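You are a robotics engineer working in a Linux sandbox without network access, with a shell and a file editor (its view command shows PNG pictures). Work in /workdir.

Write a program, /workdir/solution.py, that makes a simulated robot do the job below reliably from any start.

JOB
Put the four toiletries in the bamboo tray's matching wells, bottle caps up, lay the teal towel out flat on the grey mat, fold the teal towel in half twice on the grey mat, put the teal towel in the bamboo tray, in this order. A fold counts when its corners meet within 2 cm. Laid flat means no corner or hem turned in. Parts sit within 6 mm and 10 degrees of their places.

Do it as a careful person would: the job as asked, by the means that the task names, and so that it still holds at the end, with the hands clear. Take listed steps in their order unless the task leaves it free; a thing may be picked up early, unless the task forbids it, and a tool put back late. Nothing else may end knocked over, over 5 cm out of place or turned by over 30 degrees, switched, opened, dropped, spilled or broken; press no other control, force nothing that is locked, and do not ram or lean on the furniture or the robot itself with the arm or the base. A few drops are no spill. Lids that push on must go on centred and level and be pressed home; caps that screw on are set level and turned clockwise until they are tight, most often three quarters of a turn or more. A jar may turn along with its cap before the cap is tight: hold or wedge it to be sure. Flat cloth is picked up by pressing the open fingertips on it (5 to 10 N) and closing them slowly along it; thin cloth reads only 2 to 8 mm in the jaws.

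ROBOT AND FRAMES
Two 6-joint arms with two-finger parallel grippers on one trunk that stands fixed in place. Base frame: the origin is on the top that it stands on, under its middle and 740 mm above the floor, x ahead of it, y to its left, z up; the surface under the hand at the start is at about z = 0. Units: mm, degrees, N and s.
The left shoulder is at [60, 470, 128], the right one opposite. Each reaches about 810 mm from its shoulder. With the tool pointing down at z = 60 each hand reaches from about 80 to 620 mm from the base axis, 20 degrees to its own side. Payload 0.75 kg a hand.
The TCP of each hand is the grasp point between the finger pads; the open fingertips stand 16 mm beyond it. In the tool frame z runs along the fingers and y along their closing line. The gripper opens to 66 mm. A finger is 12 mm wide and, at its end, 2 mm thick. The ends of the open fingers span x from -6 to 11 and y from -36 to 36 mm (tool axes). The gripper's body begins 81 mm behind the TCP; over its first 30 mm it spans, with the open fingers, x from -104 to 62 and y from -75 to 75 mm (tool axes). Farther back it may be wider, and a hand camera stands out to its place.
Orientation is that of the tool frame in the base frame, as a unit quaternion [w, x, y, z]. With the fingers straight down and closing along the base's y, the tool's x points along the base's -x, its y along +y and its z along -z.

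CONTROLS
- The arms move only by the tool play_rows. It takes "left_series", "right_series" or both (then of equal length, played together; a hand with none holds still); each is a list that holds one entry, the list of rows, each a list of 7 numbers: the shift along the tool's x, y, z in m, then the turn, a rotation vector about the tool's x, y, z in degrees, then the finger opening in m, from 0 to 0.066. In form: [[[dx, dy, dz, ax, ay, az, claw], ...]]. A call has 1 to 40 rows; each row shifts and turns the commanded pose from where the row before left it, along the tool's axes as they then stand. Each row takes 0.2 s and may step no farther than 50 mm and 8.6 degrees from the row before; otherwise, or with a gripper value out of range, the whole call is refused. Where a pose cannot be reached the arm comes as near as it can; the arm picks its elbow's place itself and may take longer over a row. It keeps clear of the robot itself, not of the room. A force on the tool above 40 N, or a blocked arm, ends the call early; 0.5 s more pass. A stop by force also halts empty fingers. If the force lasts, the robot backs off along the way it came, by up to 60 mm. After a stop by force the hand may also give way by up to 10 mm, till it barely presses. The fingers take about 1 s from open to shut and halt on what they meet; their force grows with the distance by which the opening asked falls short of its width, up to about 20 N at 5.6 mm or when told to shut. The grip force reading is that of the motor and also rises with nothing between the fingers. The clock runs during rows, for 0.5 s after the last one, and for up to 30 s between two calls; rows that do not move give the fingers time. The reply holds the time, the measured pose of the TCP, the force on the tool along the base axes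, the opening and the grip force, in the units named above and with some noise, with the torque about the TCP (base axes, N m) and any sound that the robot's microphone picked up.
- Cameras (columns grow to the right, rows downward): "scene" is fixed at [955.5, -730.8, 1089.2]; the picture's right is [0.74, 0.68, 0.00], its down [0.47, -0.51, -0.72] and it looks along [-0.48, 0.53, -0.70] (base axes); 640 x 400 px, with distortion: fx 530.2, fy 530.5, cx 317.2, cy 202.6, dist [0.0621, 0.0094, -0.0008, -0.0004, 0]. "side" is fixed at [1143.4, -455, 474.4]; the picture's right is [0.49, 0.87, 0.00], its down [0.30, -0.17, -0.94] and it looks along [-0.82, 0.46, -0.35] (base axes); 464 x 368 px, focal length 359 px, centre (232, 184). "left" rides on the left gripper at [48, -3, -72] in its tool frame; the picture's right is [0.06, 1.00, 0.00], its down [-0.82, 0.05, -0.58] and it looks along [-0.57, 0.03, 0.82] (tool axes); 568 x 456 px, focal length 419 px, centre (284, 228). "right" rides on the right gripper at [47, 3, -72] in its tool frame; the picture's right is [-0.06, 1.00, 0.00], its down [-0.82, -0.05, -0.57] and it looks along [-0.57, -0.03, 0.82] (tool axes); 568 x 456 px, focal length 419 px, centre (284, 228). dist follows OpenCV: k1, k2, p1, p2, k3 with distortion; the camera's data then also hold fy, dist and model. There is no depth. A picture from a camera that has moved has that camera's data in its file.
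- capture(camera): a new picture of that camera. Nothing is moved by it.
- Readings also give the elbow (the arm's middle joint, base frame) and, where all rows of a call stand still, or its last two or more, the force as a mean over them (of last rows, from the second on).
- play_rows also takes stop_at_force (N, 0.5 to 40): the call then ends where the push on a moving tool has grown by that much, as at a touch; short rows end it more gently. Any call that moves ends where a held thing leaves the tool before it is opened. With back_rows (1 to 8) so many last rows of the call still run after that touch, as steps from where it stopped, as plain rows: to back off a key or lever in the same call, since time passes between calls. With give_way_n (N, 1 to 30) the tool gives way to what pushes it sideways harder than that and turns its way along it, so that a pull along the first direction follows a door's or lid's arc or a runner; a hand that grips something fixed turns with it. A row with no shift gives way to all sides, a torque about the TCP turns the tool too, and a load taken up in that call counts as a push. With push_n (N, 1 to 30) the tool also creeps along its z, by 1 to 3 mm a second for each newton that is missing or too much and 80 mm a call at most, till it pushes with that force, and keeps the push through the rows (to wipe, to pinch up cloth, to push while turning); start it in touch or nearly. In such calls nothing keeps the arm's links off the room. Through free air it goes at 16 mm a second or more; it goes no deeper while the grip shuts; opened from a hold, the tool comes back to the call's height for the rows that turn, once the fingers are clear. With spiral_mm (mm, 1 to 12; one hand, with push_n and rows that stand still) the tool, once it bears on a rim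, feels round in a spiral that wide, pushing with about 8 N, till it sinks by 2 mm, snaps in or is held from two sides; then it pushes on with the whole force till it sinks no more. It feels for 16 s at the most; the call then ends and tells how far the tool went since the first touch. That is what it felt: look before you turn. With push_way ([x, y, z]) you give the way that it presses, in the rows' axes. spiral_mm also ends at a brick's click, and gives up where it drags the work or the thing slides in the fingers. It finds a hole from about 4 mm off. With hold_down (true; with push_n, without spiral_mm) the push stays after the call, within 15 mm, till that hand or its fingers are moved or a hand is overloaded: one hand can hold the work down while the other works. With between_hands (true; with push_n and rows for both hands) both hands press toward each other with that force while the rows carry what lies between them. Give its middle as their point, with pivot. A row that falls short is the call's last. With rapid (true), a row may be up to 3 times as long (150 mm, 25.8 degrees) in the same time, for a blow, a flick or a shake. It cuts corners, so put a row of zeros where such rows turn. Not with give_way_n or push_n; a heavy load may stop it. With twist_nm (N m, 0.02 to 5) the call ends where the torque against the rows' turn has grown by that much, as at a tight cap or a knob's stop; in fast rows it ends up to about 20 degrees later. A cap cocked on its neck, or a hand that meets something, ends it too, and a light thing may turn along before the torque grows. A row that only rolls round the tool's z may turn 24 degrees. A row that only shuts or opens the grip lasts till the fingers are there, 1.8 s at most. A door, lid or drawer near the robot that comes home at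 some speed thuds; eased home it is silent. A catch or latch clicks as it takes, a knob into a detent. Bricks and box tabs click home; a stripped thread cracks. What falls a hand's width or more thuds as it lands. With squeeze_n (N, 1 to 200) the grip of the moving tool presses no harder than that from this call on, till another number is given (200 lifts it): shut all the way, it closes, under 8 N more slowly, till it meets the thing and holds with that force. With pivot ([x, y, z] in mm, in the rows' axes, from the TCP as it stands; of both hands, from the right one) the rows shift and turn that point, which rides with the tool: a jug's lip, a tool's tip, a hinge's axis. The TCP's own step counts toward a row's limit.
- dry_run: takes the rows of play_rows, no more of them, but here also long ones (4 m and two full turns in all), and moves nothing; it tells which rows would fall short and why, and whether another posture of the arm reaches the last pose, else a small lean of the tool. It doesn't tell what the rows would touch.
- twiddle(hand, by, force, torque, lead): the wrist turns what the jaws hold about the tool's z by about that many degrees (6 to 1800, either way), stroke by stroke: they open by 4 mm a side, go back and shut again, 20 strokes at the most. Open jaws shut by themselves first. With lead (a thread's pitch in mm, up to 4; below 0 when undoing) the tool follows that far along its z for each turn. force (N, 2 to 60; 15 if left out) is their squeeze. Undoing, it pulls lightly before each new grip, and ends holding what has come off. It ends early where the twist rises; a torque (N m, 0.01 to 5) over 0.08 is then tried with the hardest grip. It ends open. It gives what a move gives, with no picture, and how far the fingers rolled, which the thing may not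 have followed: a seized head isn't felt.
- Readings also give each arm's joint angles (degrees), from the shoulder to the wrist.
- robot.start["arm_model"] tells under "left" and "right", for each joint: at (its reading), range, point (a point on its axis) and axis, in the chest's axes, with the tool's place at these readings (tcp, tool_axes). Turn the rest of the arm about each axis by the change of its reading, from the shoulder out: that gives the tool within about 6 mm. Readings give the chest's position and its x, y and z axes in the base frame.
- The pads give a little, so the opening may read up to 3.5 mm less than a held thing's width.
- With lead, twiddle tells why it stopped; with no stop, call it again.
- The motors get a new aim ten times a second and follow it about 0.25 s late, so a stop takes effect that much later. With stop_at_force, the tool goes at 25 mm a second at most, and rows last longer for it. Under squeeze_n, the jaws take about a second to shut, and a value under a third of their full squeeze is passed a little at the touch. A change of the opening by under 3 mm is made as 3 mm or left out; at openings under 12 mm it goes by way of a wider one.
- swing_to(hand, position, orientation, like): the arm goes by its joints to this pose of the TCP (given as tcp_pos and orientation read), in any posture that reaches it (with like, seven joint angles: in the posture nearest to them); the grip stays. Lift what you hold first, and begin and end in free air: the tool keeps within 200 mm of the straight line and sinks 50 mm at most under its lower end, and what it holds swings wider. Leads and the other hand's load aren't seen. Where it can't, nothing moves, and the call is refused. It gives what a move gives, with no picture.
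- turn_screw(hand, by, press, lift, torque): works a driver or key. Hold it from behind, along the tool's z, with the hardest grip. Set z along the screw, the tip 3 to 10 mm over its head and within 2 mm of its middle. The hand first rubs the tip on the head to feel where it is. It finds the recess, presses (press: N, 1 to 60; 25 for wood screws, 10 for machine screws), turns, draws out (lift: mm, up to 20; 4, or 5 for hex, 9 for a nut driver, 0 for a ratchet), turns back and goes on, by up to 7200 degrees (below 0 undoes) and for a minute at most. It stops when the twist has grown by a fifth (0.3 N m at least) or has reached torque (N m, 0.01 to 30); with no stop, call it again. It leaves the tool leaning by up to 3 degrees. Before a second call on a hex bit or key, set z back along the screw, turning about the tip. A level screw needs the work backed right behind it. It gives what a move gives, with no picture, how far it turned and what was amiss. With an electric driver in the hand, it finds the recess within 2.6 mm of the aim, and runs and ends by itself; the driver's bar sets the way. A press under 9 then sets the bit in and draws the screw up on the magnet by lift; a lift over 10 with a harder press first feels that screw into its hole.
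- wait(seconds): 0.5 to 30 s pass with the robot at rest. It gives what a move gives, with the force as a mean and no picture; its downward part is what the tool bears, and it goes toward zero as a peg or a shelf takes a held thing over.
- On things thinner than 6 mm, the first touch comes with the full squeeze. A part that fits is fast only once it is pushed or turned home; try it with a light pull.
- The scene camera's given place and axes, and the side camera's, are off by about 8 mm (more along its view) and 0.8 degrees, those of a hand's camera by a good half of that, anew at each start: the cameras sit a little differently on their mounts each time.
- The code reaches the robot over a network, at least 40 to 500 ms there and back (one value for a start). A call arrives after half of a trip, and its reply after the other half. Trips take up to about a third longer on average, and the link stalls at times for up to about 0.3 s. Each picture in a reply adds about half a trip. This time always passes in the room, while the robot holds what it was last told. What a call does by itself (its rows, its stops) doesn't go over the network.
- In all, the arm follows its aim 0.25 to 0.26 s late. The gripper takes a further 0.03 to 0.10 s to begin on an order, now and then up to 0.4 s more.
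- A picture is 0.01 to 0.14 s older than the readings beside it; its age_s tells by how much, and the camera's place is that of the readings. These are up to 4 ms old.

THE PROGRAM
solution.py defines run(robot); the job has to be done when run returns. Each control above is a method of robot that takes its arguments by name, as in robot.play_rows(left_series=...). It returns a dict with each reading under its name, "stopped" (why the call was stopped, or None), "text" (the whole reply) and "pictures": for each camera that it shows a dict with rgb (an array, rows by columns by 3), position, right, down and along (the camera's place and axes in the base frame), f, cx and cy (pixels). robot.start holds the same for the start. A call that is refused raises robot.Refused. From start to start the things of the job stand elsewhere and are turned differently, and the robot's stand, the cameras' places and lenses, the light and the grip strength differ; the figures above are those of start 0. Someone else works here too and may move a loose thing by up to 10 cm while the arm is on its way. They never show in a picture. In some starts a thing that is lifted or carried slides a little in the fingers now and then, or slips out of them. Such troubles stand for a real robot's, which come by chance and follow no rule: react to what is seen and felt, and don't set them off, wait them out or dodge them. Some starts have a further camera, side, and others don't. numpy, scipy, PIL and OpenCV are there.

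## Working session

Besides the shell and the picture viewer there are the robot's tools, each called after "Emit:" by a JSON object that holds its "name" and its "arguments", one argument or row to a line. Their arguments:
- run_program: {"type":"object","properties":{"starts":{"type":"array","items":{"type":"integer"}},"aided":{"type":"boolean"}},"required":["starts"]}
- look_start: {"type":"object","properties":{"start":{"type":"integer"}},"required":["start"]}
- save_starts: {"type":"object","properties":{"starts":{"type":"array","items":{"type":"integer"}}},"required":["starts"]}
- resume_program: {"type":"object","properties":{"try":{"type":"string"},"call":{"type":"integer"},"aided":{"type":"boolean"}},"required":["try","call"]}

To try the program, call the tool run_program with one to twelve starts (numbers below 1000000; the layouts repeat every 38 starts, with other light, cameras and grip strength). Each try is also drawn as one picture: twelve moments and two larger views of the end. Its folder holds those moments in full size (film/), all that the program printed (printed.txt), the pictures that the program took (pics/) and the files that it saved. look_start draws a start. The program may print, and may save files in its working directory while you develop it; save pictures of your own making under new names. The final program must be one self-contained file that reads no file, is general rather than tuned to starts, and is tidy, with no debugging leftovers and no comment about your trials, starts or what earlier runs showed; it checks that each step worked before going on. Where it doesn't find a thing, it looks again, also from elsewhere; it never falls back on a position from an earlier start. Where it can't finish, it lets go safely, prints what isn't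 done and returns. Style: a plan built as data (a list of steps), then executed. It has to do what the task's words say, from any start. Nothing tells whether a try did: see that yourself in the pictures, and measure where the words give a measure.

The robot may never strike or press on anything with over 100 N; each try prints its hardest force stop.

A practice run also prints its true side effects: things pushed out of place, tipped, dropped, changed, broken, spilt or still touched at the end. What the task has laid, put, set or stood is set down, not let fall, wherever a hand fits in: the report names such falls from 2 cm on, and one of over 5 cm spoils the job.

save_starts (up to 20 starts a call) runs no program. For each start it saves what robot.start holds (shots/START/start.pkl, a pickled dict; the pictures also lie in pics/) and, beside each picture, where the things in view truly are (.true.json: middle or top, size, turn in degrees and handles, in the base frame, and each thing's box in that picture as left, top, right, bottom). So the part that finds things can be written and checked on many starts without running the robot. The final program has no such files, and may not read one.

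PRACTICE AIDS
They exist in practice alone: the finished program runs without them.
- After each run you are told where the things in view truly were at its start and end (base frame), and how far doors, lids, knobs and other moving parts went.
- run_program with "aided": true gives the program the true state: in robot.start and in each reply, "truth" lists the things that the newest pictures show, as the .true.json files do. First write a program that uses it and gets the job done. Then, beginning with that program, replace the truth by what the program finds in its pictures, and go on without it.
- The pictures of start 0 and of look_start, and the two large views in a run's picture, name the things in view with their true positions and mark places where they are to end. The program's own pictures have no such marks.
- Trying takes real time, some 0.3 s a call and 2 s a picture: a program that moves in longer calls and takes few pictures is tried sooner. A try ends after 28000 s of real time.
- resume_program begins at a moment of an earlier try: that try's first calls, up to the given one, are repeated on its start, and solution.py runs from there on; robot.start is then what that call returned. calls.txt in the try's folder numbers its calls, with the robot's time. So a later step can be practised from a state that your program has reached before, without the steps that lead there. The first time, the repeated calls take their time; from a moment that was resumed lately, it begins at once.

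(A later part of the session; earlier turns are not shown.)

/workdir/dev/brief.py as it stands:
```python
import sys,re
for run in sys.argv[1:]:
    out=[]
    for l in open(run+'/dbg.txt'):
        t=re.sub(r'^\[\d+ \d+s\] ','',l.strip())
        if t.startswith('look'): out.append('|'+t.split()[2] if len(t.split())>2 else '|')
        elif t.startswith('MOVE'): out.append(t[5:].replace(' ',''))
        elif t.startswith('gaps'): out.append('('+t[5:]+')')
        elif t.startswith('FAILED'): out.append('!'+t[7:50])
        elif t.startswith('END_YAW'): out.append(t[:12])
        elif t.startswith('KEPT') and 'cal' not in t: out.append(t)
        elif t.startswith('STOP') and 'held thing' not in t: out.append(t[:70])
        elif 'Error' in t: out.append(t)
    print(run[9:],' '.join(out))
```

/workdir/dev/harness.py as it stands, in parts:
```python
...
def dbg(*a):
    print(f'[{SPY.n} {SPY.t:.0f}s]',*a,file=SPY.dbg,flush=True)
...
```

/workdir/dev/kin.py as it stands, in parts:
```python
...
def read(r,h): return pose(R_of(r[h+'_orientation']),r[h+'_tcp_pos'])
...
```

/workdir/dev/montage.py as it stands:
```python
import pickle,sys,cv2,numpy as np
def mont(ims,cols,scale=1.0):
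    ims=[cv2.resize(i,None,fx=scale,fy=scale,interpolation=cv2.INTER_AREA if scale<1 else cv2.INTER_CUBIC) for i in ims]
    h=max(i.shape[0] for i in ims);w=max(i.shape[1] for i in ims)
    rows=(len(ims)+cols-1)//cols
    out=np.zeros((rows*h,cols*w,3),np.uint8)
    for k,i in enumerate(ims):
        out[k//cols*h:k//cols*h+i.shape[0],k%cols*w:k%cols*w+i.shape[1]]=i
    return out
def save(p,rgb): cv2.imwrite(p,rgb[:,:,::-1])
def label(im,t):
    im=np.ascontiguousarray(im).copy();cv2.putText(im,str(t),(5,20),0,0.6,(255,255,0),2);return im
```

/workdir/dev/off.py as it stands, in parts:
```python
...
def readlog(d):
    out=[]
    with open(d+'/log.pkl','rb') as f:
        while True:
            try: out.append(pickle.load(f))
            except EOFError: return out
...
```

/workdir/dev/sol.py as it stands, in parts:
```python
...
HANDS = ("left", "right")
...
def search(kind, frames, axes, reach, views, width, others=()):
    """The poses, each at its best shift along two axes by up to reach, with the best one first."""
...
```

```bash
cd /workdir && grep -B3 -E "STOP.*(force)" runs/033_start{2,15,40}/dbg.txt | cut -c6-150 | grep -v oblong; grep -B6 -m1 "would meet" runs/033_start47/dbg.txt | cut -c1-220; python3 dev/brief.py runs/033_start* | sed 's/KEPT step[0-9]*.pkl call [0-9]*//g; s/!the fingers hold more than one layer/!2/g; s/!the arms would meet//g' | cut -c1-620
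```

```text
033_start2/dbg.txt-[587 1116s] BACK lay the towel out flat on the mat
033_start2/dbg.txt-[587 1116s] MOVE fetch
033_start2/dbg.txt-[587 1116s] pinch left [254. 441.   6.] [ 0.  0. -1.] 180
033_start2/dbg.txt:[590 1126s] STOP stopped in row 4 (left hand): the force on the tool passed its limit at 40 N (the readings are from after the

033_start2/dbg.txt-[597 1133s] look open 0.27 top 38.0 own [[245, 315, 21], [252, 311, 27], [238, 320, 9], [237, 320, 18]] seen [(458, 306, 55), 
033_start2/dbg.txt-[597 1133s] MOVE fetch
033_start2/dbg.txt-[597 1133s] pinch left [264. 435.   6.] [ 0.  0. -1.] 180
033_start2/dbg.txt:[600 1142s] STOP stopped in row 4 (left hand): the force on the tool passed its limit at 45 N (the readings are from after the

033_start2/dbg.txt-[787 1502s] BACK lay the towel out flat on the mat
033_start2/dbg.txt-[787 1502s] MOVE fetch
033_start2/dbg.txt-[787 1502s] pinch left [262. 442.   6.] [ 0.  0. -1.] 180
033_start2/dbg.txt:[790 1512s] STOP stopped in row 4 (left hand): the force on the tool passed its limit at 46 N (the readings are from after the

033_start2/dbg.txt-[797 1518s] look open 0.26 top 39.0 own [[263, 312, 21], [257, 317, 25], [250, 317, 9], [245, 323, 19]] seen [(450, 310, 73), 
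033_start2/dbg.txt-[797 1518s] MOVE fetch
033_start2/dbg.txt-[797 1518s] pinch left [272. 438.   6.] [ 0.  0. -1.] 180
033_start2/dbg.txt:[800 1527s] STOP stopped in row 5 (left hand): the force on the tool passed its limit at 40 N (the readings are from after the

033_start15/dbg.txt-[952 1786s] look open 0.17 top 69.0 own [[394, 20, 12], [382, 59, 3], [393, -50, 5], [400, -52, 3]] seen [(286, 61, 54), (453
033_start15/dbg.txt-[952 1786s] MOVE draw
033_start15/dbg.txt-[952 1786s] pinch right [432.  59.   0.] [-0.2  0.6 -0.8] -30
033_start15/dbg.txt:[955 1796s] STOP stopped in row 6 (right hand): the force on the tool passed its limit at 40 N (the readings are from after t

033_start40/dbg.txt-[655 1160s] BACK lay the towel out flat on the mat
033_start40/dbg.txt-[655 1160s] MOVE fetch
033_start40/dbg.txt-[655 1160s] pinch left [276. 338.   6.] [ 0.  0. -1.] 180
033_start40/dbg.txt:[658 1173s] STOP stopped in row 4 (left hand): the force on the tool passed its limit at 45 N (the readings are from after th

033_start40/dbg.txt-[1108 1980s] BACK lay the towel out flat on the mat
033_start40/dbg.txt-[1108 1980s] MOVE fetch
033_start40/dbg.txt-[1108 1980s] pinch left [273. 448.   6.] [ 0.  0. -1.] 180
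033_start40/dbg.txt:[1111 1989s] STOP stopped in row 4 (left hand): the force on the tool passed its limit at 41 N (the readings are from after t
[568 991s] pinch left [255. 157.   1.] [ 0.  0. -1.] 0 right [ 253. -101.    1.] [ 0.  0. -1.] 180
[571 1000s] pressed [-0.5  0.9  1.9] [-1.1 -0.4  1.4]
[571 1000s] shut left 45.1 15.7
[573 1003s] shut right 43.3 15.5
[576 1008s] gaps 4.2 4.2
[581 1020s] hanging [[545, 174, 294], [559, 178, 44], [611, -165, 25], [491, -136, 211]]
[585 1028s] FAILED the arms would meet
start1 |0.32 draw (4.2) |0.53 draw (3.5) |0.46 draw (4.2) |0.56 diagonal (4.2 7.3) |0.55 draw (3.5) |0.59 diagonal (4.5 4.9) |0.59 spread-1[27,38] (3.8 7.7) |0.88 spread1[26,26] (3.8 3.8) |0.99 (4.2 4.2) |0.51 (8.8) |0.49 |0.26 |0.26 (11.2) |0.26
start13 |0.33 draw (8.7) !2 |0.35 draw (4.1) |0.55 diagonal (4.1 3.9) |0.58 spread-1[26,38] (4.1 6.1) |0.9 spread-1[27,53] (4.1 4.9) |0.99 (4.1 4.1) |0.51 (6.6) |0.49 |0.26 |0.26 (10.9) |0.25 fetch (9.2) |0.24 draw (8.0) !2 |0.24 draw (8.3) !2 |0.23 draw (7.0) |0.54 spread-1[27,27] (4.1 4.4) |0.99 (3.7 4.4) |0.51 (6.6) |0.49 |0.26 |0.26 (11.2) |0.25
start15 |0.32 draw (4.1) |0.5 diagonal (4.3 4.3) |0.5 spread-1[27,38] (4.0 7.7) |0.88 spread1[26,26] (4.0 4.0) |0.97 (4.9 4.1) |0.52 (6.1) |0.5 |0.27 |0.27 (11.3) |0.25 fetch (5.2) |0.19 draw (6.8) |0.29 draw (3.6) |0.62 diagonal (4.5 4.3) |0.59 spread-1[26,38] (4.3 6.8) |0.89 spread1[27,27] (4.1 3.8) |0.99 (4.1 4.1) |0.5 (9.2) |0.49 |0.26 |0.26 (11.2) |0.26 fetch (8.3) |0.2 draw (7.4) !2 |0.21 draw (7.2) !2 |0.22 draw (10.4) |0.33 draw (4.7) |0.47 draw (3.8) |0.5 diagonal (4.3 4.3) |0.56 spread-1[38,27] (7.6 3.2) |0.93 spread-1[53,27] (4.1 4.0) |1.0 (4.0 4.1) |0.51 (6.7) |0.49 |0.26 |0.26 (11.2) |0.26 fetch (7.9
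start17 |0.36 draw (4.2) |0.48 diagonal (3.9 4.4) |0.54 spread-1[28,38] (3.9 4.7) |0.8 spread-1[27,52] (4.2 4.2) |0.98 (3.9 4.2) |0.53 (6.0) |0.49 |0.26 |0.26 (9.6) !the fingers do not hold all the layers |0.26 |0.26 (9.9) !the fingers do not hold all the layers |0.26 |0.26 (10.1) |0.26
start2 |0.35 draw (3.4) |0.44 diagonal (4.1 8.1) |0.5 draw (3.6) |0.41 diagonal (6.2 6.4) |0.51 spread-1[38,27] (7.8 3.9) |0.8 spread-1[51,27] (7.0 4.1) |0.87 spread-1[51,26] (4.3 4.1) |0.89 spread1[26,27] (4.9 4.1) |1.0 (3.9 4.1) |0.51 (6.2) |0.49 |0.26 draw (7.8) !2 |0.25 draw (7.1) !2 |0.25 draw (8.1) |0.33 draw (5.7) |0.53 draw (4.2) |0.51 spread1[26,38] (3.6 4.5) |0.57 draw (4.3) |0.49 diagonal (6.4 4.6) |0.58 spread-1[25,38] (5.0 6.3) |0.92 spread1[27,27] (4.1 3.9) |0.99 (3.8 4.1) |0.51 (7.6) |0.49 |0.26 |0.26 (11.3) |0.27 fetch STOP stopped in row 4 (left hand): the force on the tool passed its li !stopped
start24 !the fingers did not close on the soap |0.33 draw (10.9) !2 |0.34 draw (4.1) |0.74 diagonal (3.7 4.4) |0.57 spread-1[27,38] (4.1 5.4) |0.81 spread1[24,26] (4.1 7.8) |0.9 spread-1[27,27] (3.7 4.1) |1.0 (4.1 4.1) |0.5 (8.2) |0.49 |0.26 |0.26 (6.5) !the left hand has no hold on the towel |0.26 |0.26 (7.8) !the fingers do not hold all the layers |0.26 |0.26 (7.8) !the fingers do not hold all the layers |0.27 |0.27 !the left hand cannot take the towel at [370 |0.27 |0.27 !the left hand cannot take the towel at [370 |0.27 |0.27 !the left hand cannot take the towel at [370 |0.27 |0.27 !the left hand cannot take 
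start25 |0.32 draw (4.0) |0.5 diagonal (4.3 6.1) |0.5 spread-1[38,27] (6.5 5.0) |0.54 draw (4.3) |0.59 spread-1[26,27] (4.0 4.0) |0.97 spread1[27,27] (4.0 4.0) |0.98 (4.0 4.0) |0.51 (8.3) |0.49 |0.27 |0.27 (11.5) |0.26 fetch (7.9) |0.18 draw (4.7) |0.36 draw (4.3) |0.35 spread1[27,38] (5.0 8.3) |0.44 spread1[26,26] (5.8 7.9) |0.46 spread-1[27,27] (8.6 4.7) |0.59 draw (3.6) |0.6 diagonal (4.3 7.6) |0.44 spread-1[26,38] (4.0 4.3) |0.89 spread1[26,26] (3.6 4.7) |1.0 (4.0 4.0) |0.5 (6.8) |0.47 |0.27 draw (6.5) STOP stopped in row 5 (left hand): the arm was blocked; the commanded  !stopped in row 5 (left hand): the ar
start33 |0.33 draw (6.3) |0.4 draw (3.3) !stopped in row 12 (right hand): the held th |0.41 draw (3.6) |0.52 diagonal (4.5 6.6) |0.55 spread-1[26,38] (4.8 6.0) |0.98 spread1[27,27] (3.9 4.2) |1.0 (4.2 4.2) |0.51 (6.6) |0.48 |0.26 |0.26 (9.0) !the fingers do not hold all the layers |0.27 |0.27 (8.7) !the fingers do not hold all the layers |0.26 |0.26 (8.7) |0.27 fetch (7.5) |0.16 draw (0.0) !the right hand has no hold on the towel |0.17 draw (6.3) |0.44 draw (9.9) !2 |0.46 draw (4.2) |0.67 spread1[26,38] (3.9 6.9) |0.87 spread-1[26,27] (3.9 4.2) |0.99 (3.9 4.2) |0.51 (6.0) |0.48 |0.25 |0.25 (11.1) |0.26 fetch (6.3
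start40 |0.35 draw (3.7) |0.39 draw (4.2) |0.47 draw (7.1) !2 |0.46 draw (8.8) !2 |0.46 draw (6.6) |0.48 draw (7.5) !2 |0.47 draw (7.1) !2 |0.48 draw (5.1) |0.43 draw !stopped in row 3 (right hand): the held thi |0.45 spread1[26,27] (3.9 7.1) |0.98 spread-1[26,27] (4.1 4.1) |0.99 (4.1 4.2) |0.51 (8.7) |0.49 |0.26 |0.26 (12.6) |0.26 fetch (6.6) |0.2 draw (6.5) |0.29 draw (6.6) |0.23 draw (10.4) !2 |0.23 draw (4.9) |0.3 draw (3.7) |0.39 draw (8.2) !2 |0.38 draw (7.0) |0.42 draw (4.2) |0.58 spread-1[27,26] (3.9 4.1) |0.99 (2.9 4.1) |0.51 (6.3) |0.48 |0.26 |0.26 (11.2) |0.26 fetch STOP stopped in row 4 (left hand): t
start44 |0.33 draw (13.2) !2 |0.36 draw (3.9) |0.78 diagonal (3.9 3.6) |0.58 spread-1[26,38] (3.9 6.4) |0.88 spread1[26,27] (3.9 3.9) |1.0 (3.9 4.2) |0.51 (6.2) |0.49 |0.26 |0.26 (11.5) |0.26 fetch (4.2) |0.2 draw (7.3) !2 |0.22 draw (7.8) !2 |0.22 draw (8.7) |0.38 draw (7.3) !2 |0.38 draw (3.1) |0.47 spread1[26,38] (10.1 3.9) |0.61 spread1[38,27] (6.4 2.8) |0.6 draw (4.5) |0.6 diagonal (3.9 6.4) |0.49 spread-1[38,26] (5.6 4.2) |0.97 spread1[27,27] (3.9 3.4) |1.0 (3.9 4.5) |0.5 (5.3) |0.47 |0.27 draw (4.2) |0.51 draw (4.2) |0.65 diagonal (3.9 3.9) |0.59 spread-1[27,38] (3.9 6.7) |0.87 spread1[28,26] (4.2 4.2) |1.
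start47 |0.3 draw (11.4) !2 |0.32 draw (4.4) |0.45 draw (7.8) !2 |0.45 draw (6.8) |0.51 diagonal (4.2 4.8) |0.56 draw (3.9) |0.41 diagonal (7.4 6.0) |0.5 spread-1[27,38] (4.7 5.1) |0.91 spread1[26,52] (4.0 3.6) |1.0 spread-1[27,27] (4.4 4.2) |1.0 (4.2 4.0) |0.5 (6.5) |0.48 |0.26 |0.26 (8.8) !the fingers do not hold all the layers |0.26 |0.26 (10.7) |0.26 fetch (6.9) |0.18 draw (8.3) !2 |0.18 draw (4.2) |0.53 draw (4.2) |0.46 diagonal (3.5 3.8) |0.57 spread-1[27,38] (3.6 5.6) |0.87 spread1[26,53] (4.2 3.9) |0.81 spread-1[27,52] (4.2 4.2)                   
start6 |0.33 draw (13.3) !2 |0.35 draw (4.4) |0.48 diagonal (4.4 4.4) |0.43 draw (3.6) |0.51 diagonal (4.2 6.0) |0.58 spread-1[38,27] (7.3 5.2) |0.88 spread-1[53,27] (3.4 5.2) |1.0 (4.4 4.2) |0.51 (6.0) |0.48 |0.26 |0.26 (11.2) |0.26
```

```bash
cd /workdir && cat > dev/stopinfo.py <<'EOF'
import sys; sys.path.insert(0,'/workdir/dev')
from off import *
for a in sys.argv[1:]:
    run,c=a.split(':'); L=readlog('runs/'+run); c=int(c); print(a,pickle.load(open(f'runs/{run}/cal.pkl','rb'))['mat'].round())
    prev=[d for n,k,d in L[:c] if 'left_tcp_pos' in d and n=='play_rows'][-1]
    for d in (prev,L[c][2]):
        for h in HANDS: print('  ',h,d[h+'_tcp_pos'],'j',d[h+'_joint angles'],'elbow',d[h+'_elbow'],'F',d[h+'_wrist_force'])
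    print('  ',L[c][2]['stopped'],{k:len(v[0]) for k,v in L[c][1].items()})
EOF
python3 dev/stopinfo.py 034_start20:43 033_start25:601 033_start25:707 033_start25:907 033_start44:943
```

```text
Traceback (most recent call last):
  File "/workdir/dev/stopinfo.py", line 4, in <module>
    run,c=a.split(':'); L=readlog('runs/'+run); c=int(c); print(a,pickle.load(open(f'runs/{run}/cal.pkl','rb'))['mat'].round())
                                                                              ~~~~^^^^^^^^^^^^^^^^^^^^^^^^^^^^
FileNotFoundError: [Errno 2] No such file or directory: 'runs/034_start20/cal.pkl'
```

View /workdir/runs/034_start20/film.png

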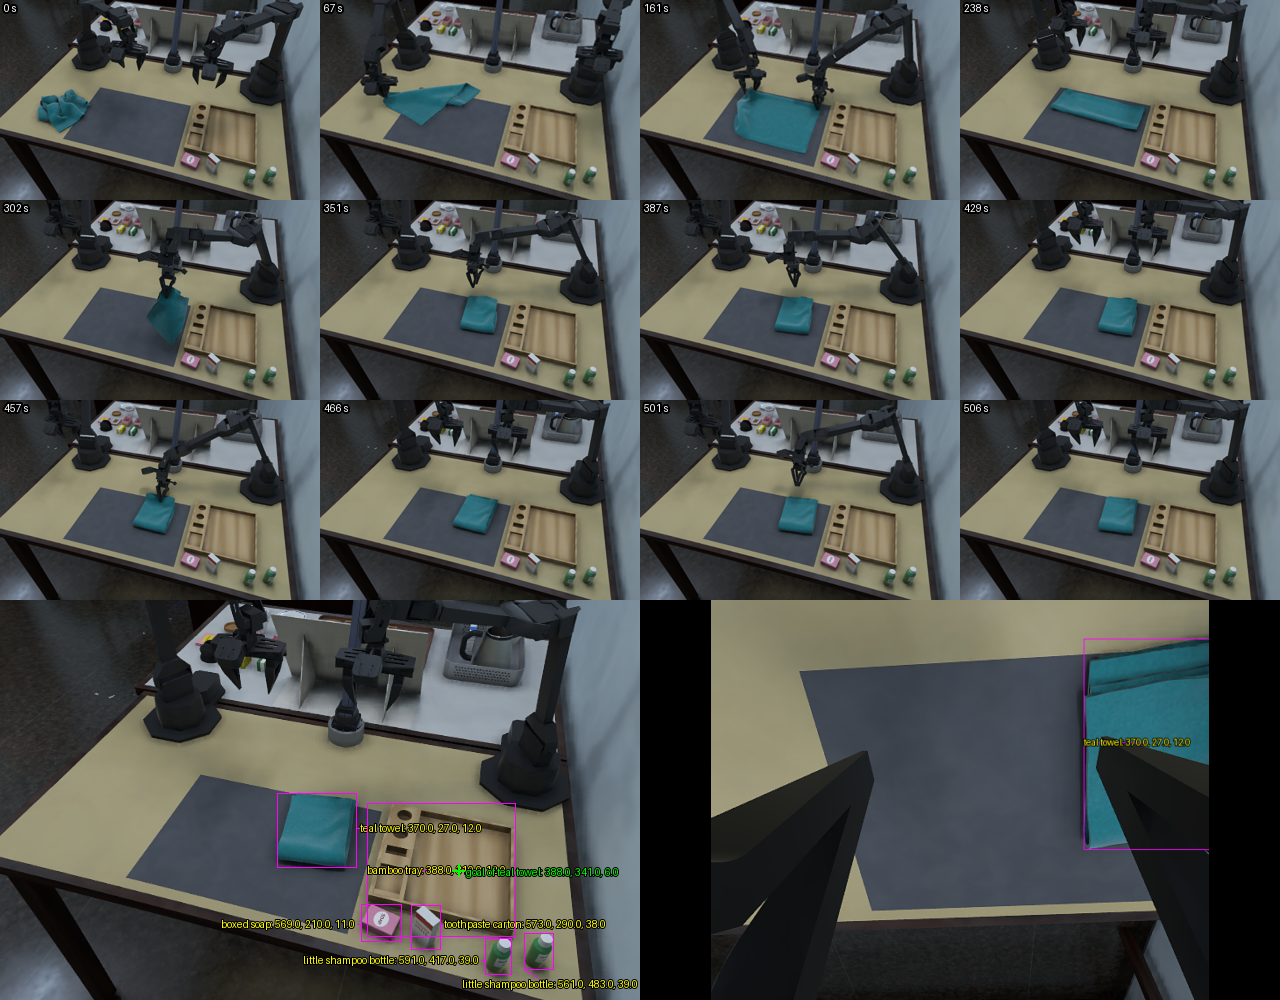

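```bash
cd /workdir && sed -i "s/; print(a,pickle.load.*$/; print(a)/" dev/stopinfo.py && python3 dev/stopinfo.py 034_start20:43 033_start25:601 033_start25:707 033_start25:907 033_start44:943 | grep -v "   right"; python3 - <<'EOF'
import sys,glob; sys.path.insert(0,'/workdir/dev')
from off import *
for r in sorted(glob.glob('runs/033_start*')):
    L=readlog(r); tr=pickle.load(open(r+'/cal.pkl','rb'))['tray']
    E=np.array([d['left_elbow']+[i] for i,(n,k,d) in enumerate(L) if 'left_elbow' in d]); k=E[:,1].argmax()
    print(r,tr.round(),'max elbow y',E[k],'wall',tr[1].round()+285)
EOF
```

```text
034_start20:43
   left [220.4, 443.4, 234.5] j [10.6, -28.4, 0.0, 116.8, -0.9, 105.3, 10.7] elbow [-29.1, 487.1, 419.9] F [1.3, -0.7, 0.5]
   left [213.6, 358.8, 242.7] j [35.0, -25.3, 0.0, 112.5, 1.0, 103.1, 36.4] elbow [-1.0, 512.8, 425.0] F [5.9, -5.6, 3.0]
   stopped in row 5 (left hand): the arm was blocked; the commanded pose is now the measured one {'left_series': 10, 'right_series': 10}
033_start25:601
   left [221.7, 442.9, 236.6] j [9.0, -28.5, 0.0, 116.4, 0.5, 105.2, 10.1] elbow [-29.9, 483.8, 420.0] F [0.2, 0.2, 0.6]
   left [211.6, 352.1, 243.5] j [35.6, -25.1, 0.0, 112.2, 2.3, 102.9, 38.6] elbow [0.0, 512.9, 425.2] F [5.6, -5.0, 2.0]
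   stopped in row 5 (left hand): the arm was blocked; the commanded pose is now the measured one {'left_series': 10, 'right_series': 10}
033_start25:707
   left [175.7, 106.7, 264.2] j [72.1, 5.7, 0.0, 76.0, 0.6, 99.7, 73.5] elbow [87.0, 385.1, 420.9] F [0.9, -1.1, -6.6]
   left [206.3, 350.9, 237.7] j [37.1, -24.9, 0.0, 113.3, 2.1, 102.9, 38.0] elbow [2.0, 513.0, 424.9] F [-3.1, 5.4, -4.9]
   stopped in row 12 (left hand): the arm was blocked; the commanded pose is now the measured one {'left_series': 16, 'right_series': 16}
033_start25:907
   left [220.8, 438.2, 230.4] j [10.6, -28.4, 0.0, 117.5, 0.5, 104.1, 12.1] elbow [-28.8, 487.1, 419.9] F [0.0, -1.3, 0.5]
   left [213.8, 352.9, 236.6] j [35.1, -25.3, 0.0, 113.6, 2.1, 101.1, 38.2] elbow [-1.0, 513.1, 425.1] F [5.4, -4.3, 3.6]
   stopped in row 5 (left hand): the arm was blocked; the commanded pose is now the measured one {'left_series': 10, 'right_series': 10}
033_start44:943
   left [565.3, 100.3, 124.8] j [31.8, 49.7, 0.0, 33.9, 13.9, 79.1, -60.2] elbow [287.0, 329.0, 277.0] F [2.4, -1.5, -6.1]
   left [204.4, 273.8, 256.7] j [52.6, -24.2, 0.0, 108.5, 1.4, 91.7, 49.1] elbow [18.0, 524.9, 426.0] F [0.8, 0.7, -0.7]
   stopped in row 16 (left hand): the arm was blocked (upper arm on something outside); the commanded pose is now the measured one {'left_series': 17, 'right_series': 17}
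runs/033_start1 [341. 359.  -0.] max elbow y [-14.9 516.9 420.9 349. ] wall 644.0
runs/033_start13 [333. 359.   0.] max elbow y [-14.  523.  419.8 459. ] wall 644.0
runs/033_start15 [333. 361.   0.] max elbow y [-18.  516.9 420.  719. ] wall 646.0
runs/033_start17 [391. 308.  -0.] max elbow y [-17.  518.  419.9 332. ] wall 593.0
runs/033_start2 [333. 362.  -0.] max elbow y [   3.9  541.   420.  1041. ] wall 647.0
runs/033_start24 [391. 310.  -0.] max elbow y [-25.9 491.  420.9 151. ] wall 595.0
runs/033_start25 [392. 309.  -0.] max elbow y [ -1.  513.1 425.1 907. ] wall 594.0
runs/033_start33 [388. 410.   0.] max elbow y [ 10.  543.9 420.1 398. ] wall 695.0
runs/033_start40 [333. 362.  -0.] max elbow y [ 34.9 513.9 429.9 789. ] wall 647.0
runs/033_start44 [381. 311.   0.] max elbow y [ 18.  524.9 426.  943. ] wall 596.0
runs/033_start47 [343. 359.  -1.] max elbow y [-14.  509.1 422.  422. ] wall 644.0
runs/033_start6 [382. 311.   0.] max elbow y [ -4.  522.9 422.1 331. ] wall 596.0
```

```bash
cd /workdir && cat > dev/folds.py <<'EOF'
import sys,re
import numpy as np
def own(l): return np.array(eval(l.split('own ')[1].split(' seen')[0]))
for run in sys.argv[1:]:
    L=open(run+'/dbg.txt').read().split('\n')
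    for i,l in enumerate(L):
        if '] held [[' not in l or not re.search(r'\]\] \[',l): continue
        back=next(x for x in L[i::-1] if '] pinch' in x); two='left' in back
        gap=next(x for x in L[i::-1] if '] gaps' in x).split('gaps ')[1]
        j=next((k for k in range(i,len(L)) if '] look' in L[k]),None)
        if j is None: continue
        C=own(L[j]); C=C[np.argsort(C[:,2])]; nxt=next((x for x in L[j:] if 'DONE' in x or 'BACK' in x or 'pinch' in x),''); ob=L[j+1].split('oblong? ')[-1] if 'oblong' in L[j+1] else ''
        if two:
            a=C[C[:,1]>C[:,1].mean()]; b=C[C[:,1]<=C[:,1].mean()]; e=[(p[-1]-p[0])[:2].tolist() for p in (a,b)]
            print(run[5:],L[j].split()[0][1:],'F1',gap,e,nxt.split()[2] if nxt else '',ob[:75])
        else:
            d=np.linalg.norm(C[:,None,:2]-C[None,:,:2],axis=2)
            print(run[5:],L[j].split()[0][1:],'F2',gap,(C[1:,:2]-C[0,:2]).tolist(),round(d.max()),nxt.split()[2] if nxt else '',ob[:75])
EOF
python3 dev/folds.py runs/033_start* runs/034_start* > /tmp/f.txt; grep F2 /tmp/f.txt; grep F1 /tmp/f.txt | cut -c1-62 | paste - - 
```

```text
033_start1 319 F2 8.8 [[-2, -1], [2, -3], [3, -5]] 6 DONE [205.9 143.8 195.3 147.6] 6.91 [90, 93, 90, 95] [3.1 7.8 4.6 0.5] 0.26
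033_start13 261 F2 6.6 [[-4, 1], [1, 1], [1, -6]] 9 DONE [207.6 147.2 200.3 138.8] 4.79 [88, 94, 97, 93] [3.5 3.9 3.3 1.2] 0.25
033_start13 426 F2 6.6 [[6, -2], [-3, -5], [-1, -6]] 9 DONE [205.  143.5 196.4 148.3] 6.09 [83, 92, 90, 94] [5.5 6.7 3.8 3.1] 0.25
033_start15 242 F2 6.1 [[2, -5], [2, -4], [-2, -8]] 8 DONE [207.5 153.7 194.8 146. ] 5.57 [89, 88, 89, 93] [1.3 7.3 4.  2. ] 0.26
033_start15 443 F2 9.2 [[-2, -3], [4, -5], [15, -22]] 27 DONE [210.7 147.1 201.8 140.6] 5.82 [90, 102, 93, 94] [3.2 3.3 3.9 0.3] 0.26
033_start15 688 F2 6.7 [[-1, -1], [-6, -4], [-4, -7]] 8 DONE [204.3 138.7 199.4 147.9] 8.06 [93, 95, 90, 92] [1.2 6.1 5.  0.8] 0.26
033_start15 897 F2 6.7 [[-15, 2], [-21, 3], [-14, -3]] 21 DONE [208.1 145.3 199.1 144. ] 9.09 [87, 97, 92, 91] [3.  5.8 7.1 1. ] 0.26
033_start17 247 F2 6.0 [[-1, -3], [2, -1], [-3, -9]] 9 DONE [206.9 146.8 200.2 139.6] 5.3 [92, 93, 98, 99] [1.3 5.5 4.2 0.4] 0.26
033_start2 326 F2 6.2 [[0, 2], [-3, -1], [0, -4]] 6 BACK [208.1 145.6 200.9 135.8] 16.19 [90, 97, 89, 103] [ 2.7  4.3 13.9  0.1] 0.2
033_start2 554 F2 7.6 [[-2, -1], [-5, -2], [-4, -5]] 6 DONE [208.  151.6 201.7 136.2] 13.56 [88, 93, 94, 104] [3.2 5.4 9.  1.2] 0.26
033_start2 751 F2 6.0 [[0, 0], [-9, -8], [1, -5]] 12 DONE [204.5 139.3 202.5 142.9] 11.79 [88, 95, 91, 93] [4.  6.7 8.2 3.7] 0.26
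033_start2 988 F2 6.6 [[0, 1], [0, 3], [2, -4]] 7 DONE [208.  145.7 202.4 136.3] 14.79 [93, 94, 95, 103] [ 1.5  3.1 11.1  0.9] 0.2
033_start24 313 F2 8.2 [[-3, 0], [-1, 19], [2, 12]] 19 DONE [216.1 150.6 209.1 128.5] 12.4 [90, 92, 111, 98] [3.6 4.7 3.8 1.9] 0.27
033_start25 291 F2 8.3 [[2, -3], [3, 0], [2, -6]] 6 DONE [205.6 154.  199.7 146.2] 6.06 [90, 91, 91, 102] [2.7 5.2 5.8 1.3] 0.26
033_start25 582 F2 6.8 [[0, 32], [-9, -4], [13, 20]] 37 BACK [224.9 147.1 207.1 127.2] 13.13 [87, 96, 104, 106] [3.6 1.2 2.2 0.4] 0.26
033_start25 854 F2 9.4 [[-17, -1], [-19, -3], [-15, -11]] 19 BACK [205.2 145.1 202.9 147.8] 4.8 [88, 93, 90, 93] [2.  3.7 4.5 0.8] 0.25
033_start33 279 F2 6.6 [[-2, 1], [0, 6], [-2, -5]] 11 DONE [210.  147.1 200.1 145.7] 4.69 [88, 97, 93, 95] [3.2 5.2 4.4 1.6] 0.26
033_start33 536 F2 6.0 [[1, 0], [-2, -4], [1, -6]] 6 DONE [206.  147.8 204.2 147. ] 3.64 [93, 92, 87, 92] [2.8 5.  4.3 1.6] 0.26
033_start33 818 F2 6.3 [[1, 0], [15, 3], [0, -1]] 16 DONE [203.2 152.4 202.  148. ] 3.94 [92, 95, 93, 95] [2.7 5.  3.  2.7] 0.26
033_start33 992 F2 6.6 [[2, -2], [5, -1], [1, -8]] 8 DONE [209.3 153.8 200.3 146.9] 5.56 [90, 90, 91, 91] [2.5 5.6 3.9 3.5] 0.26
033_start33 1190 F2 6.3 [[1, 5], [-1, 6], [0, 2]] 6 DONE [207.5 146.6 195.5 146.3] 6.16 [90, 102, 93, 93] [2.8 4.2 3.4 1.7] 0.26
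033_start40 360 F2 8.7 [[-1, -1], [-2, 0], [-2, -7]] 7 DONE [206.8 150.  197.1 142.5] 6.05 [87, 93, 100, 99] [4.  5.  4.6 1.7] 0.26
033_start40 619 F2 6.3 [[-4, -1], [0, -1], [1, -8]] 9 DONE [204.8 148.8 198.9 136.3] 7.68 [88, 94, 104, 95] [2.5 4.6 2.5 0. ] 0.25
033_start40 834 F2 9.2 [[-10, -2], [-11, 2], [-10, -7]] 12 DONE [206.  145.5 197.5 147.4] 7.29 [85, 93, 94, 88] [4.7 6.3 4.  4.3] 0.25
033_start40 1017 F2 5.8 [[-2, 2], [-5, -2], [2, -4]] 7 DONE [206.8 146.4 201.1 144.9] 3.78 [88, 96, 96, 92] [2.6 5.3 5.  1.7] 0.26
033_start44 263 F2 6.2 [[0, -2], [0, 6], [1, -1]] 8 DONE [213.1 149.8 191.5 144. ] 11.07 [88, 97, 107, 101] [3.7 5.4 2.6 1.2] 0.27
033_start44 581 F2 5.3 [[-12, -32], [-19, -35], [25, -27]] 45 BACK [229.9 148.3 206.   96.9] 24.26 [91, 92, 120, 119] [3.5 4.3 7.7 0. ] 0.26
033_start44 730 F2 7.6 [[0, 0], [-5, 21], [3, 18]] 22 BACK [215.2 148.8 210.7 132.1] 14.08 [90, 97, 116, 92] [3.3 2.9 1.7 1.6] 0.27
033_start44 1010 F2 6.2 [[3, -1], [3, -1], [7, -4]] 8 DONE [205.6 145.7 198.6 150.2] 5.17 [90, 93, 92, 95] [2.9 6.1 3.6 2.2] 0.26
033_start47 363 F2 6.5 [[-5, 1], [-4, 4], [-3, -3]] 7 DONE [207.9 145.4 203.1 140.6] 7.14 [85, 95, 100, 89] [4.2 4.4 2.2 2.7] 0.25
033_start6 302 F2 6.0 [[-1, 1], [-5, -2], [-1, -6]] 7 DONE [205.4 143.7 197.4 145. ] 7.51 [91, 95, 95, 98] [3.2 6.6 3.7 0.3] 0.26
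034_start20 151 F2 6.1 [[-8, -4], [1, 5], [-2, -3]] 13 DONE [201.9 147.1 196.3 138.6] 9.58 [89, 95, 104, 95] [3.6 4.4 3.8 6.4] 0.26
034_start26 190 F2 6.4 [[0, 0], [-4, -1], [-1, -6]] 6 DONE [206.6 148.6 201.1 139.2] 5.79 [94, 94, 90, 97] [2.6 5.5 7.2 0. ] 0.26
034_start28 170 F2 8.7 [[1, -2], [-1, -4], [4, -12]] 13 DONE [207.4 145.  197.  144.2] 5.05 [91, 97, 95, 97] [2.7 3.7 3.8 0.6] 0.26
034_start3 156 F2 6.1 [[-2, 1], [-1, 1], [-1, -4]] 5 DONE [207.5 147.8 199.9 146.2] 4.3 [87, 98, 90, 98] [3.5 3.5 3.6 0. ] 0.26
034_start30 109 F2 7.7 [[-2, -1], [0, 2], [1, -7]] 9 DONE [209.4 147.2 197.2 140.8] 6.74 [91, 96, 97, 102] [3.1 4.2 5.  0.6] 0.26
034_start9 211 F2 6.4 [[-2, 0], [-6, -3], [-2, -7]] 7 DONE [206.6 141.1 198.  142.4] 7.39 [90, 95, 98, 92] [3.6 6.  2.6 1.5] 0.26
033_start1 297 F1 4.2 4.2 [[0, 0], [-2, 9]] DONE [419.  130.9 	033_start13 239 F1 4.1 4.1 [[-3, 0], [4, 8]] DONE [418.8 139.2
033_start13 403 F1 3.7 4.4 [[6, -2], [-3, 12]] DONE [416.5 131	033_start15 220 F1 4.9 4.1 [[3, -5], [5, 10]] DONE [418.3 142.
033_start15 420 F1 4.1 4.1 [[-3, -2], [1, 6]] DONE [420.6 137.	033_start15 665 F1 4.0 4.1 [[2, -1], [0, 8]] DONE [418.5 137.8
033_start15 875 F1 4.1 4.1 [[-14, 3], [-10, 11]] DONE [419.8 1	033_start17 224 F1 3.9 4.2 [[0, -3], [2, 9]] DONE [418.9 138.7
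033_start2 304 F1 3.9 4.1 [[1, 2], [-3, 10]] DONE [422.9 136.2	033_start2 532 F1 3.8 4.1 [[1, -2], [-1, 7]] DONE [417.9 138.7
033_start2 729 F1 4.1 5.0 [[4, 0], [-4, 9]] DONE [421.3 136.1 	033_start2 966 F1 4.1 5.0 [[0, 3], [-4, 8]] DONE [424.8 132.4 
033_start24 291 F1 4.1 4.1 [[0, 0], [-4, 7]] DONE [422.8 131.2	033_start25 269 F1 4.0 4.0 [[3, -3], [2, 7]] DONE [418.6 141.3
033_start25 557 F1 4.0 4.0 [[-8, -5], [-16, 3]] DONE [415.8 14	033_start25 790 F1 4.0 4.0 [[-24, -1], [-17, 9]] BACK [408.7 1
033_start25 832 F1 3.6 3.2 [[-17, -1], [-8, 7]] DONE [417.8 12	033_start33 257 F1 4.2 4.2 [[-1, 0], [2, 7]] DONE [423.  138.4
033_start33 514 F1 3.9 4.2 [[3, -2], [0, 13]] DONE [420.3 135.	033_start33 796 F1 3.0 4.2 [[16, 2], [1, 11]] DONE [419.2 137.
033_start33 967 F1 2.7 4.2 [[3, -2], [4, 11]] DONE [418.3 140.	033_start33 1168 F1 3.0 3.9 [[2, 5], [3, 10]] DONE [425.7 137.
033_start40 338 F1 4.1 4.2 [[0, -1], [-2, 8]] DONE [419.  136.	033_start40 597 F1 2.9 4.1 [[-4, -2], [3, 9]] DONE [418.  132.
033_start40 812 F1 4.2 4.1 [[-10, 0], [-1, 6]] DONE [419.4 130	033_start40 995 F1 4.4 4.2 [[0, 2], [-7, 10]] DONE [420.9 131.
033_start44 241 F1 3.9 4.2 [[1, -2], [-5, 7]] DONE [420.5 136.	033_start44 556 F1 3.9 4.5 [[-7, -2], [-17, 7]] DONE [417.6 14
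033_start44 708 F1 4.2 4.2 [[3, 0], [-10, 10]] DONE [416.1 135	033_start44 988 F1 3.9 3.9 [[8, -2], [-7, 11]] DONE [417.8 133
033_start47 341 F1 4.2 4.0 [[-3, 1], [1, 9]] DONE [420.2 134.3	033_start6 280 F1 4.4 4.2 [[1, 1], [-4, 8]] DONE [418.  135.6 
034_start20 129 F1 4.0 4.6 [[-7, -4], [3, 7]] DONE [416.4 137.	034_start21 192 F1 3.7 4.1 [[-1, 2], [-1, 8]] DONE [423.6 134.
034_start26 168 F1 4.2 4.4 [[3, -1], [-1, 8]] DONE [421.7 138.	034_start28 148 F1 3.9 4.8 [[1, -1], [-4, 7]] DONE [422.4 131.
034_start3 134 F1 3.8 3.8 [[-1, 0], [4, 8]] DONE [421.3 140.5 	034_start30 87 F1 3.8 3.8 [[0, -1], [0, 6]] DONE [420.5 135.8 
034_start9 189 F1 4.2 4.2 [[1, -1], [-4, 9]] DONE [422.9 132.7	
```

```bash
cd /workdir && show(){ awk -v n=$2 '{split($1,a,"["); c=a[2]+0} c>=n-24 && c<=n' runs/033_start$1/dbg.txt | grep -E "near|held \[|look|STOP|pinch" | cut -c1-190 | sed 's/seen.*//; s/stopped in row//; s/the held thing.*//'; echo; }; show 25 557; show 25 790; show 15 875; show 33 796; show 44 556;  show 44 241
```

```text
[537 1134s] look open 1.0 top 12.0 own [[573, 126, 6], [289, 129, 3], [288, -289, 5], [572, -281, 12]] 
[537 1134s] pinch left [561. 106.   1.] [-0.  -0.3 -0.9] 180 right [ 554. -263.    1.] [ 0.  0. -1.] 0
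[547 1158s] near left [310.1 127.8] [303.6 126. ] [[376, 111, 99], [301, 128, 3], [310, -289, 6], [376, -277, 79]]
[548 1158s] near right [ 306.4 -290.2] [ 309.9 -290. ] [[376, 111, 99], [301, 128, 3], [310, -289, 6], [376, -277, 79]]
[550 1162s] held [[320, 116, 48], [300, 128, 3], [310, -289, 6], [337, -282, 25]] [330.9 108.8  23.5] [ 336.8 -265.4   20.6]
[557 1172s] look open 0.5 top 21.0 own [[292, 122, 8], [300, 127, 3], [310, -289, 3], [294, -286, 11]] 
[557 1172s] pinch right [ 364. -273.    2.] [-0.   0.1 -1. ] 0

[769 1608s] look open 1.0 top 11.0 own [[291, 133, 5], [574, 125, 11], [570, -289, 4], [286, -284, 3]] 
[769 1608s] pinch left [562. 106.   1.] [-0.  -0.3 -0.9] 180 right [ 554. -270.    1.] [ 0.  0. -1.] 0
[780 1637s] near left [311.8 133.1] [312.2 138.5] [[312, 139, 6], [377, 125, 91], [374, -275, 79], [298, -277, 3]]
[781 1637s] near right [ 303.6 -284.8] [ 299.4 -281.1] [[312, 139, 6], [377, 125, 91], [374, -275, 79], [298, -277, 3]]
[783 1640s] held [[311, 139, 7], [332, 135, 40], [325, -275, 28], [297, -277, 3]] [337.1 119.4  23.2] [ 325.6 -255.4   21.7]
[790 1651s] look open 0.51 top 21.0 own [[311, 139, 3], [287, 138, 3], [281, -268, 11], [298, -277, 3]] 
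[790 1651s] pinch left [306. 120.   1.] [-0.   0.2 -1. ] 0 right [ 299. -251.    1.] [ 0.  0. -1.] 180

[855 1617s] look open 0.98 top 11.0 own [[240, -227, 3], [525, -232, 3], [529, 179, 5], [252, 189, 11]] 
[855 1617s] pinch left [510. 159.   1.] [ 0.  0. -1.] 180 right [ 509. -210.    1.] [ 0.  0. -1.] 0
[865 1639s] near left [265.7 190.2] [252. 186.] [[255, -230, 3], [327, -219, 79], [337, 181, 96], [259, 186, 11]]
[866 1639s] near right [ 255.  -227.7] [ 255.  -227.7] [[255, -230, 3], [327, -219, 79], [337, 181, 96], [259, 186, 11]]
[868 1642s] held [[256, -230, 3], [286, -220, 25], [275, 187, 43], [258, 186, 11]] [279.  170.8  21.8] [ 284.4 -201.8   20.8]
[875 1650s] look open 0.5 top 20.0 own [[256, -230, 3], [246, -219, 18], [243, 190, 4], [257, 187, 3]] 
[875 1650s] pinch right [ 321. -207.    2.] [-0.   0.1 -1. ] 0

[773 1521s] look open 0.99 top 10.0 own [[284, -187, 3], [565, -184, 3], [572, 226, 9], [288, 231, 7]] 
[773 1521s] pinch left [560. 208.   1.] [ 0.  0. -1.] 180 right [ 553. -168.    1.] [ 0.  0. -1.] 0
[786 1547s] near left [306.6 231.8] [298.4 230. ] [[293, -186, 3], [371, -177, 75], [375, 231, 86], [298, 231, 7]]
[787 1547s] near right [ 303.8 -186.2] [ 292.  -184.2] [[293, -186, 3], [371, -177, 75], [375, 231, 86], [298, 231, 7]]
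[789 1551s] held [[293, -186, 3], [320, -173, 23], [323, 234, 32], [298, 231, 7]] [327.7 213.6  21. ] [ 320.8 -159.1   21.8]
[796 1560s] look open 0.53 top 22.0 own [[293, -186, 3], [294, -175, 22], [314, 234, 11], [298, 232, 5]] 
[796 1560s] pinch right [ 364. -170.    2.] [ 0.   0.1 -1. ] 0

[536 996s] look open 1.0 top 9.0 own [[278, -287, 3], [561, -289, 3], [573, 121, 3], [289, 130, 7]] 
[536 996s] pinch left [553. 106.   1.] [-0.  -0.2 -1. ] 180 right [ 542. -267.    1.] [ 0.  0. -1.] 0
[546 1018s] near left [302.2 129.9] [292.  128.8] [[294, -287, 3], [367, -282, 73], [378, 122, 81], [301, 129, 7]]
[547 1018s] near right [ 291.6 -288. ] [ 290.4 -288. ] [[294, -287, 3], [367, -282, 73], [378, 122, 81], [301, 129, 7]]
[549 1020s] held [[294, -287, 3], [327, -283, 24], [326, 125, 27], [300, 129, 7]] [319.2 111.8  21.5] [ 319.3 -263.    22.9]
[556 1029s] look open 0.5 top 23.0 own [[294, -287, 3], [277, -280, 18], [293, 128, 13], [300, 130, 4]] 
[556 1029s] pinch right [ 341. -271.    2.] [ 0.   0.1 -1. ] 0

[218 367s] look open 1.0 top 9.0 own [[288, 135, 4], [568, 125, 5], [566, -284, 3], [283, -284, 5]] 
[218 367s] pinch left [548. 108.   1.] [-0.  -0.2 -1. ] 180 right [ 547. -264.    1.] [ 0.  0. -1.] 0
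[231 391s] near left [300.1 133.5] [289.3 130. ] [[296, 131, 4], [375, 130, 78], [368, -275, 75], [299, -287, 5]]
[232 391s] near right [ 295.1 -284.5] [ 295.6 -287.1] [[296, 131, 4], [375, 130, 78], [368, -275, 75], [299, -287, 5]]
[234 394s] held [[296, 131, 4], [323, 128, 25], [327, -279, 23], [299, -287, 5]] [317.2 114.   20.7] [ 322.8 -262.8   20.9]
[241 403s] look open 0.51 top 22.0 own [[296, 131, 3], [297, 129, 18], [294, -280, 16], [299, -287, 4]] 
[241 403s] pinch right [ 359. -270.    2.] [-0.   0.1 -1. ] 0
```

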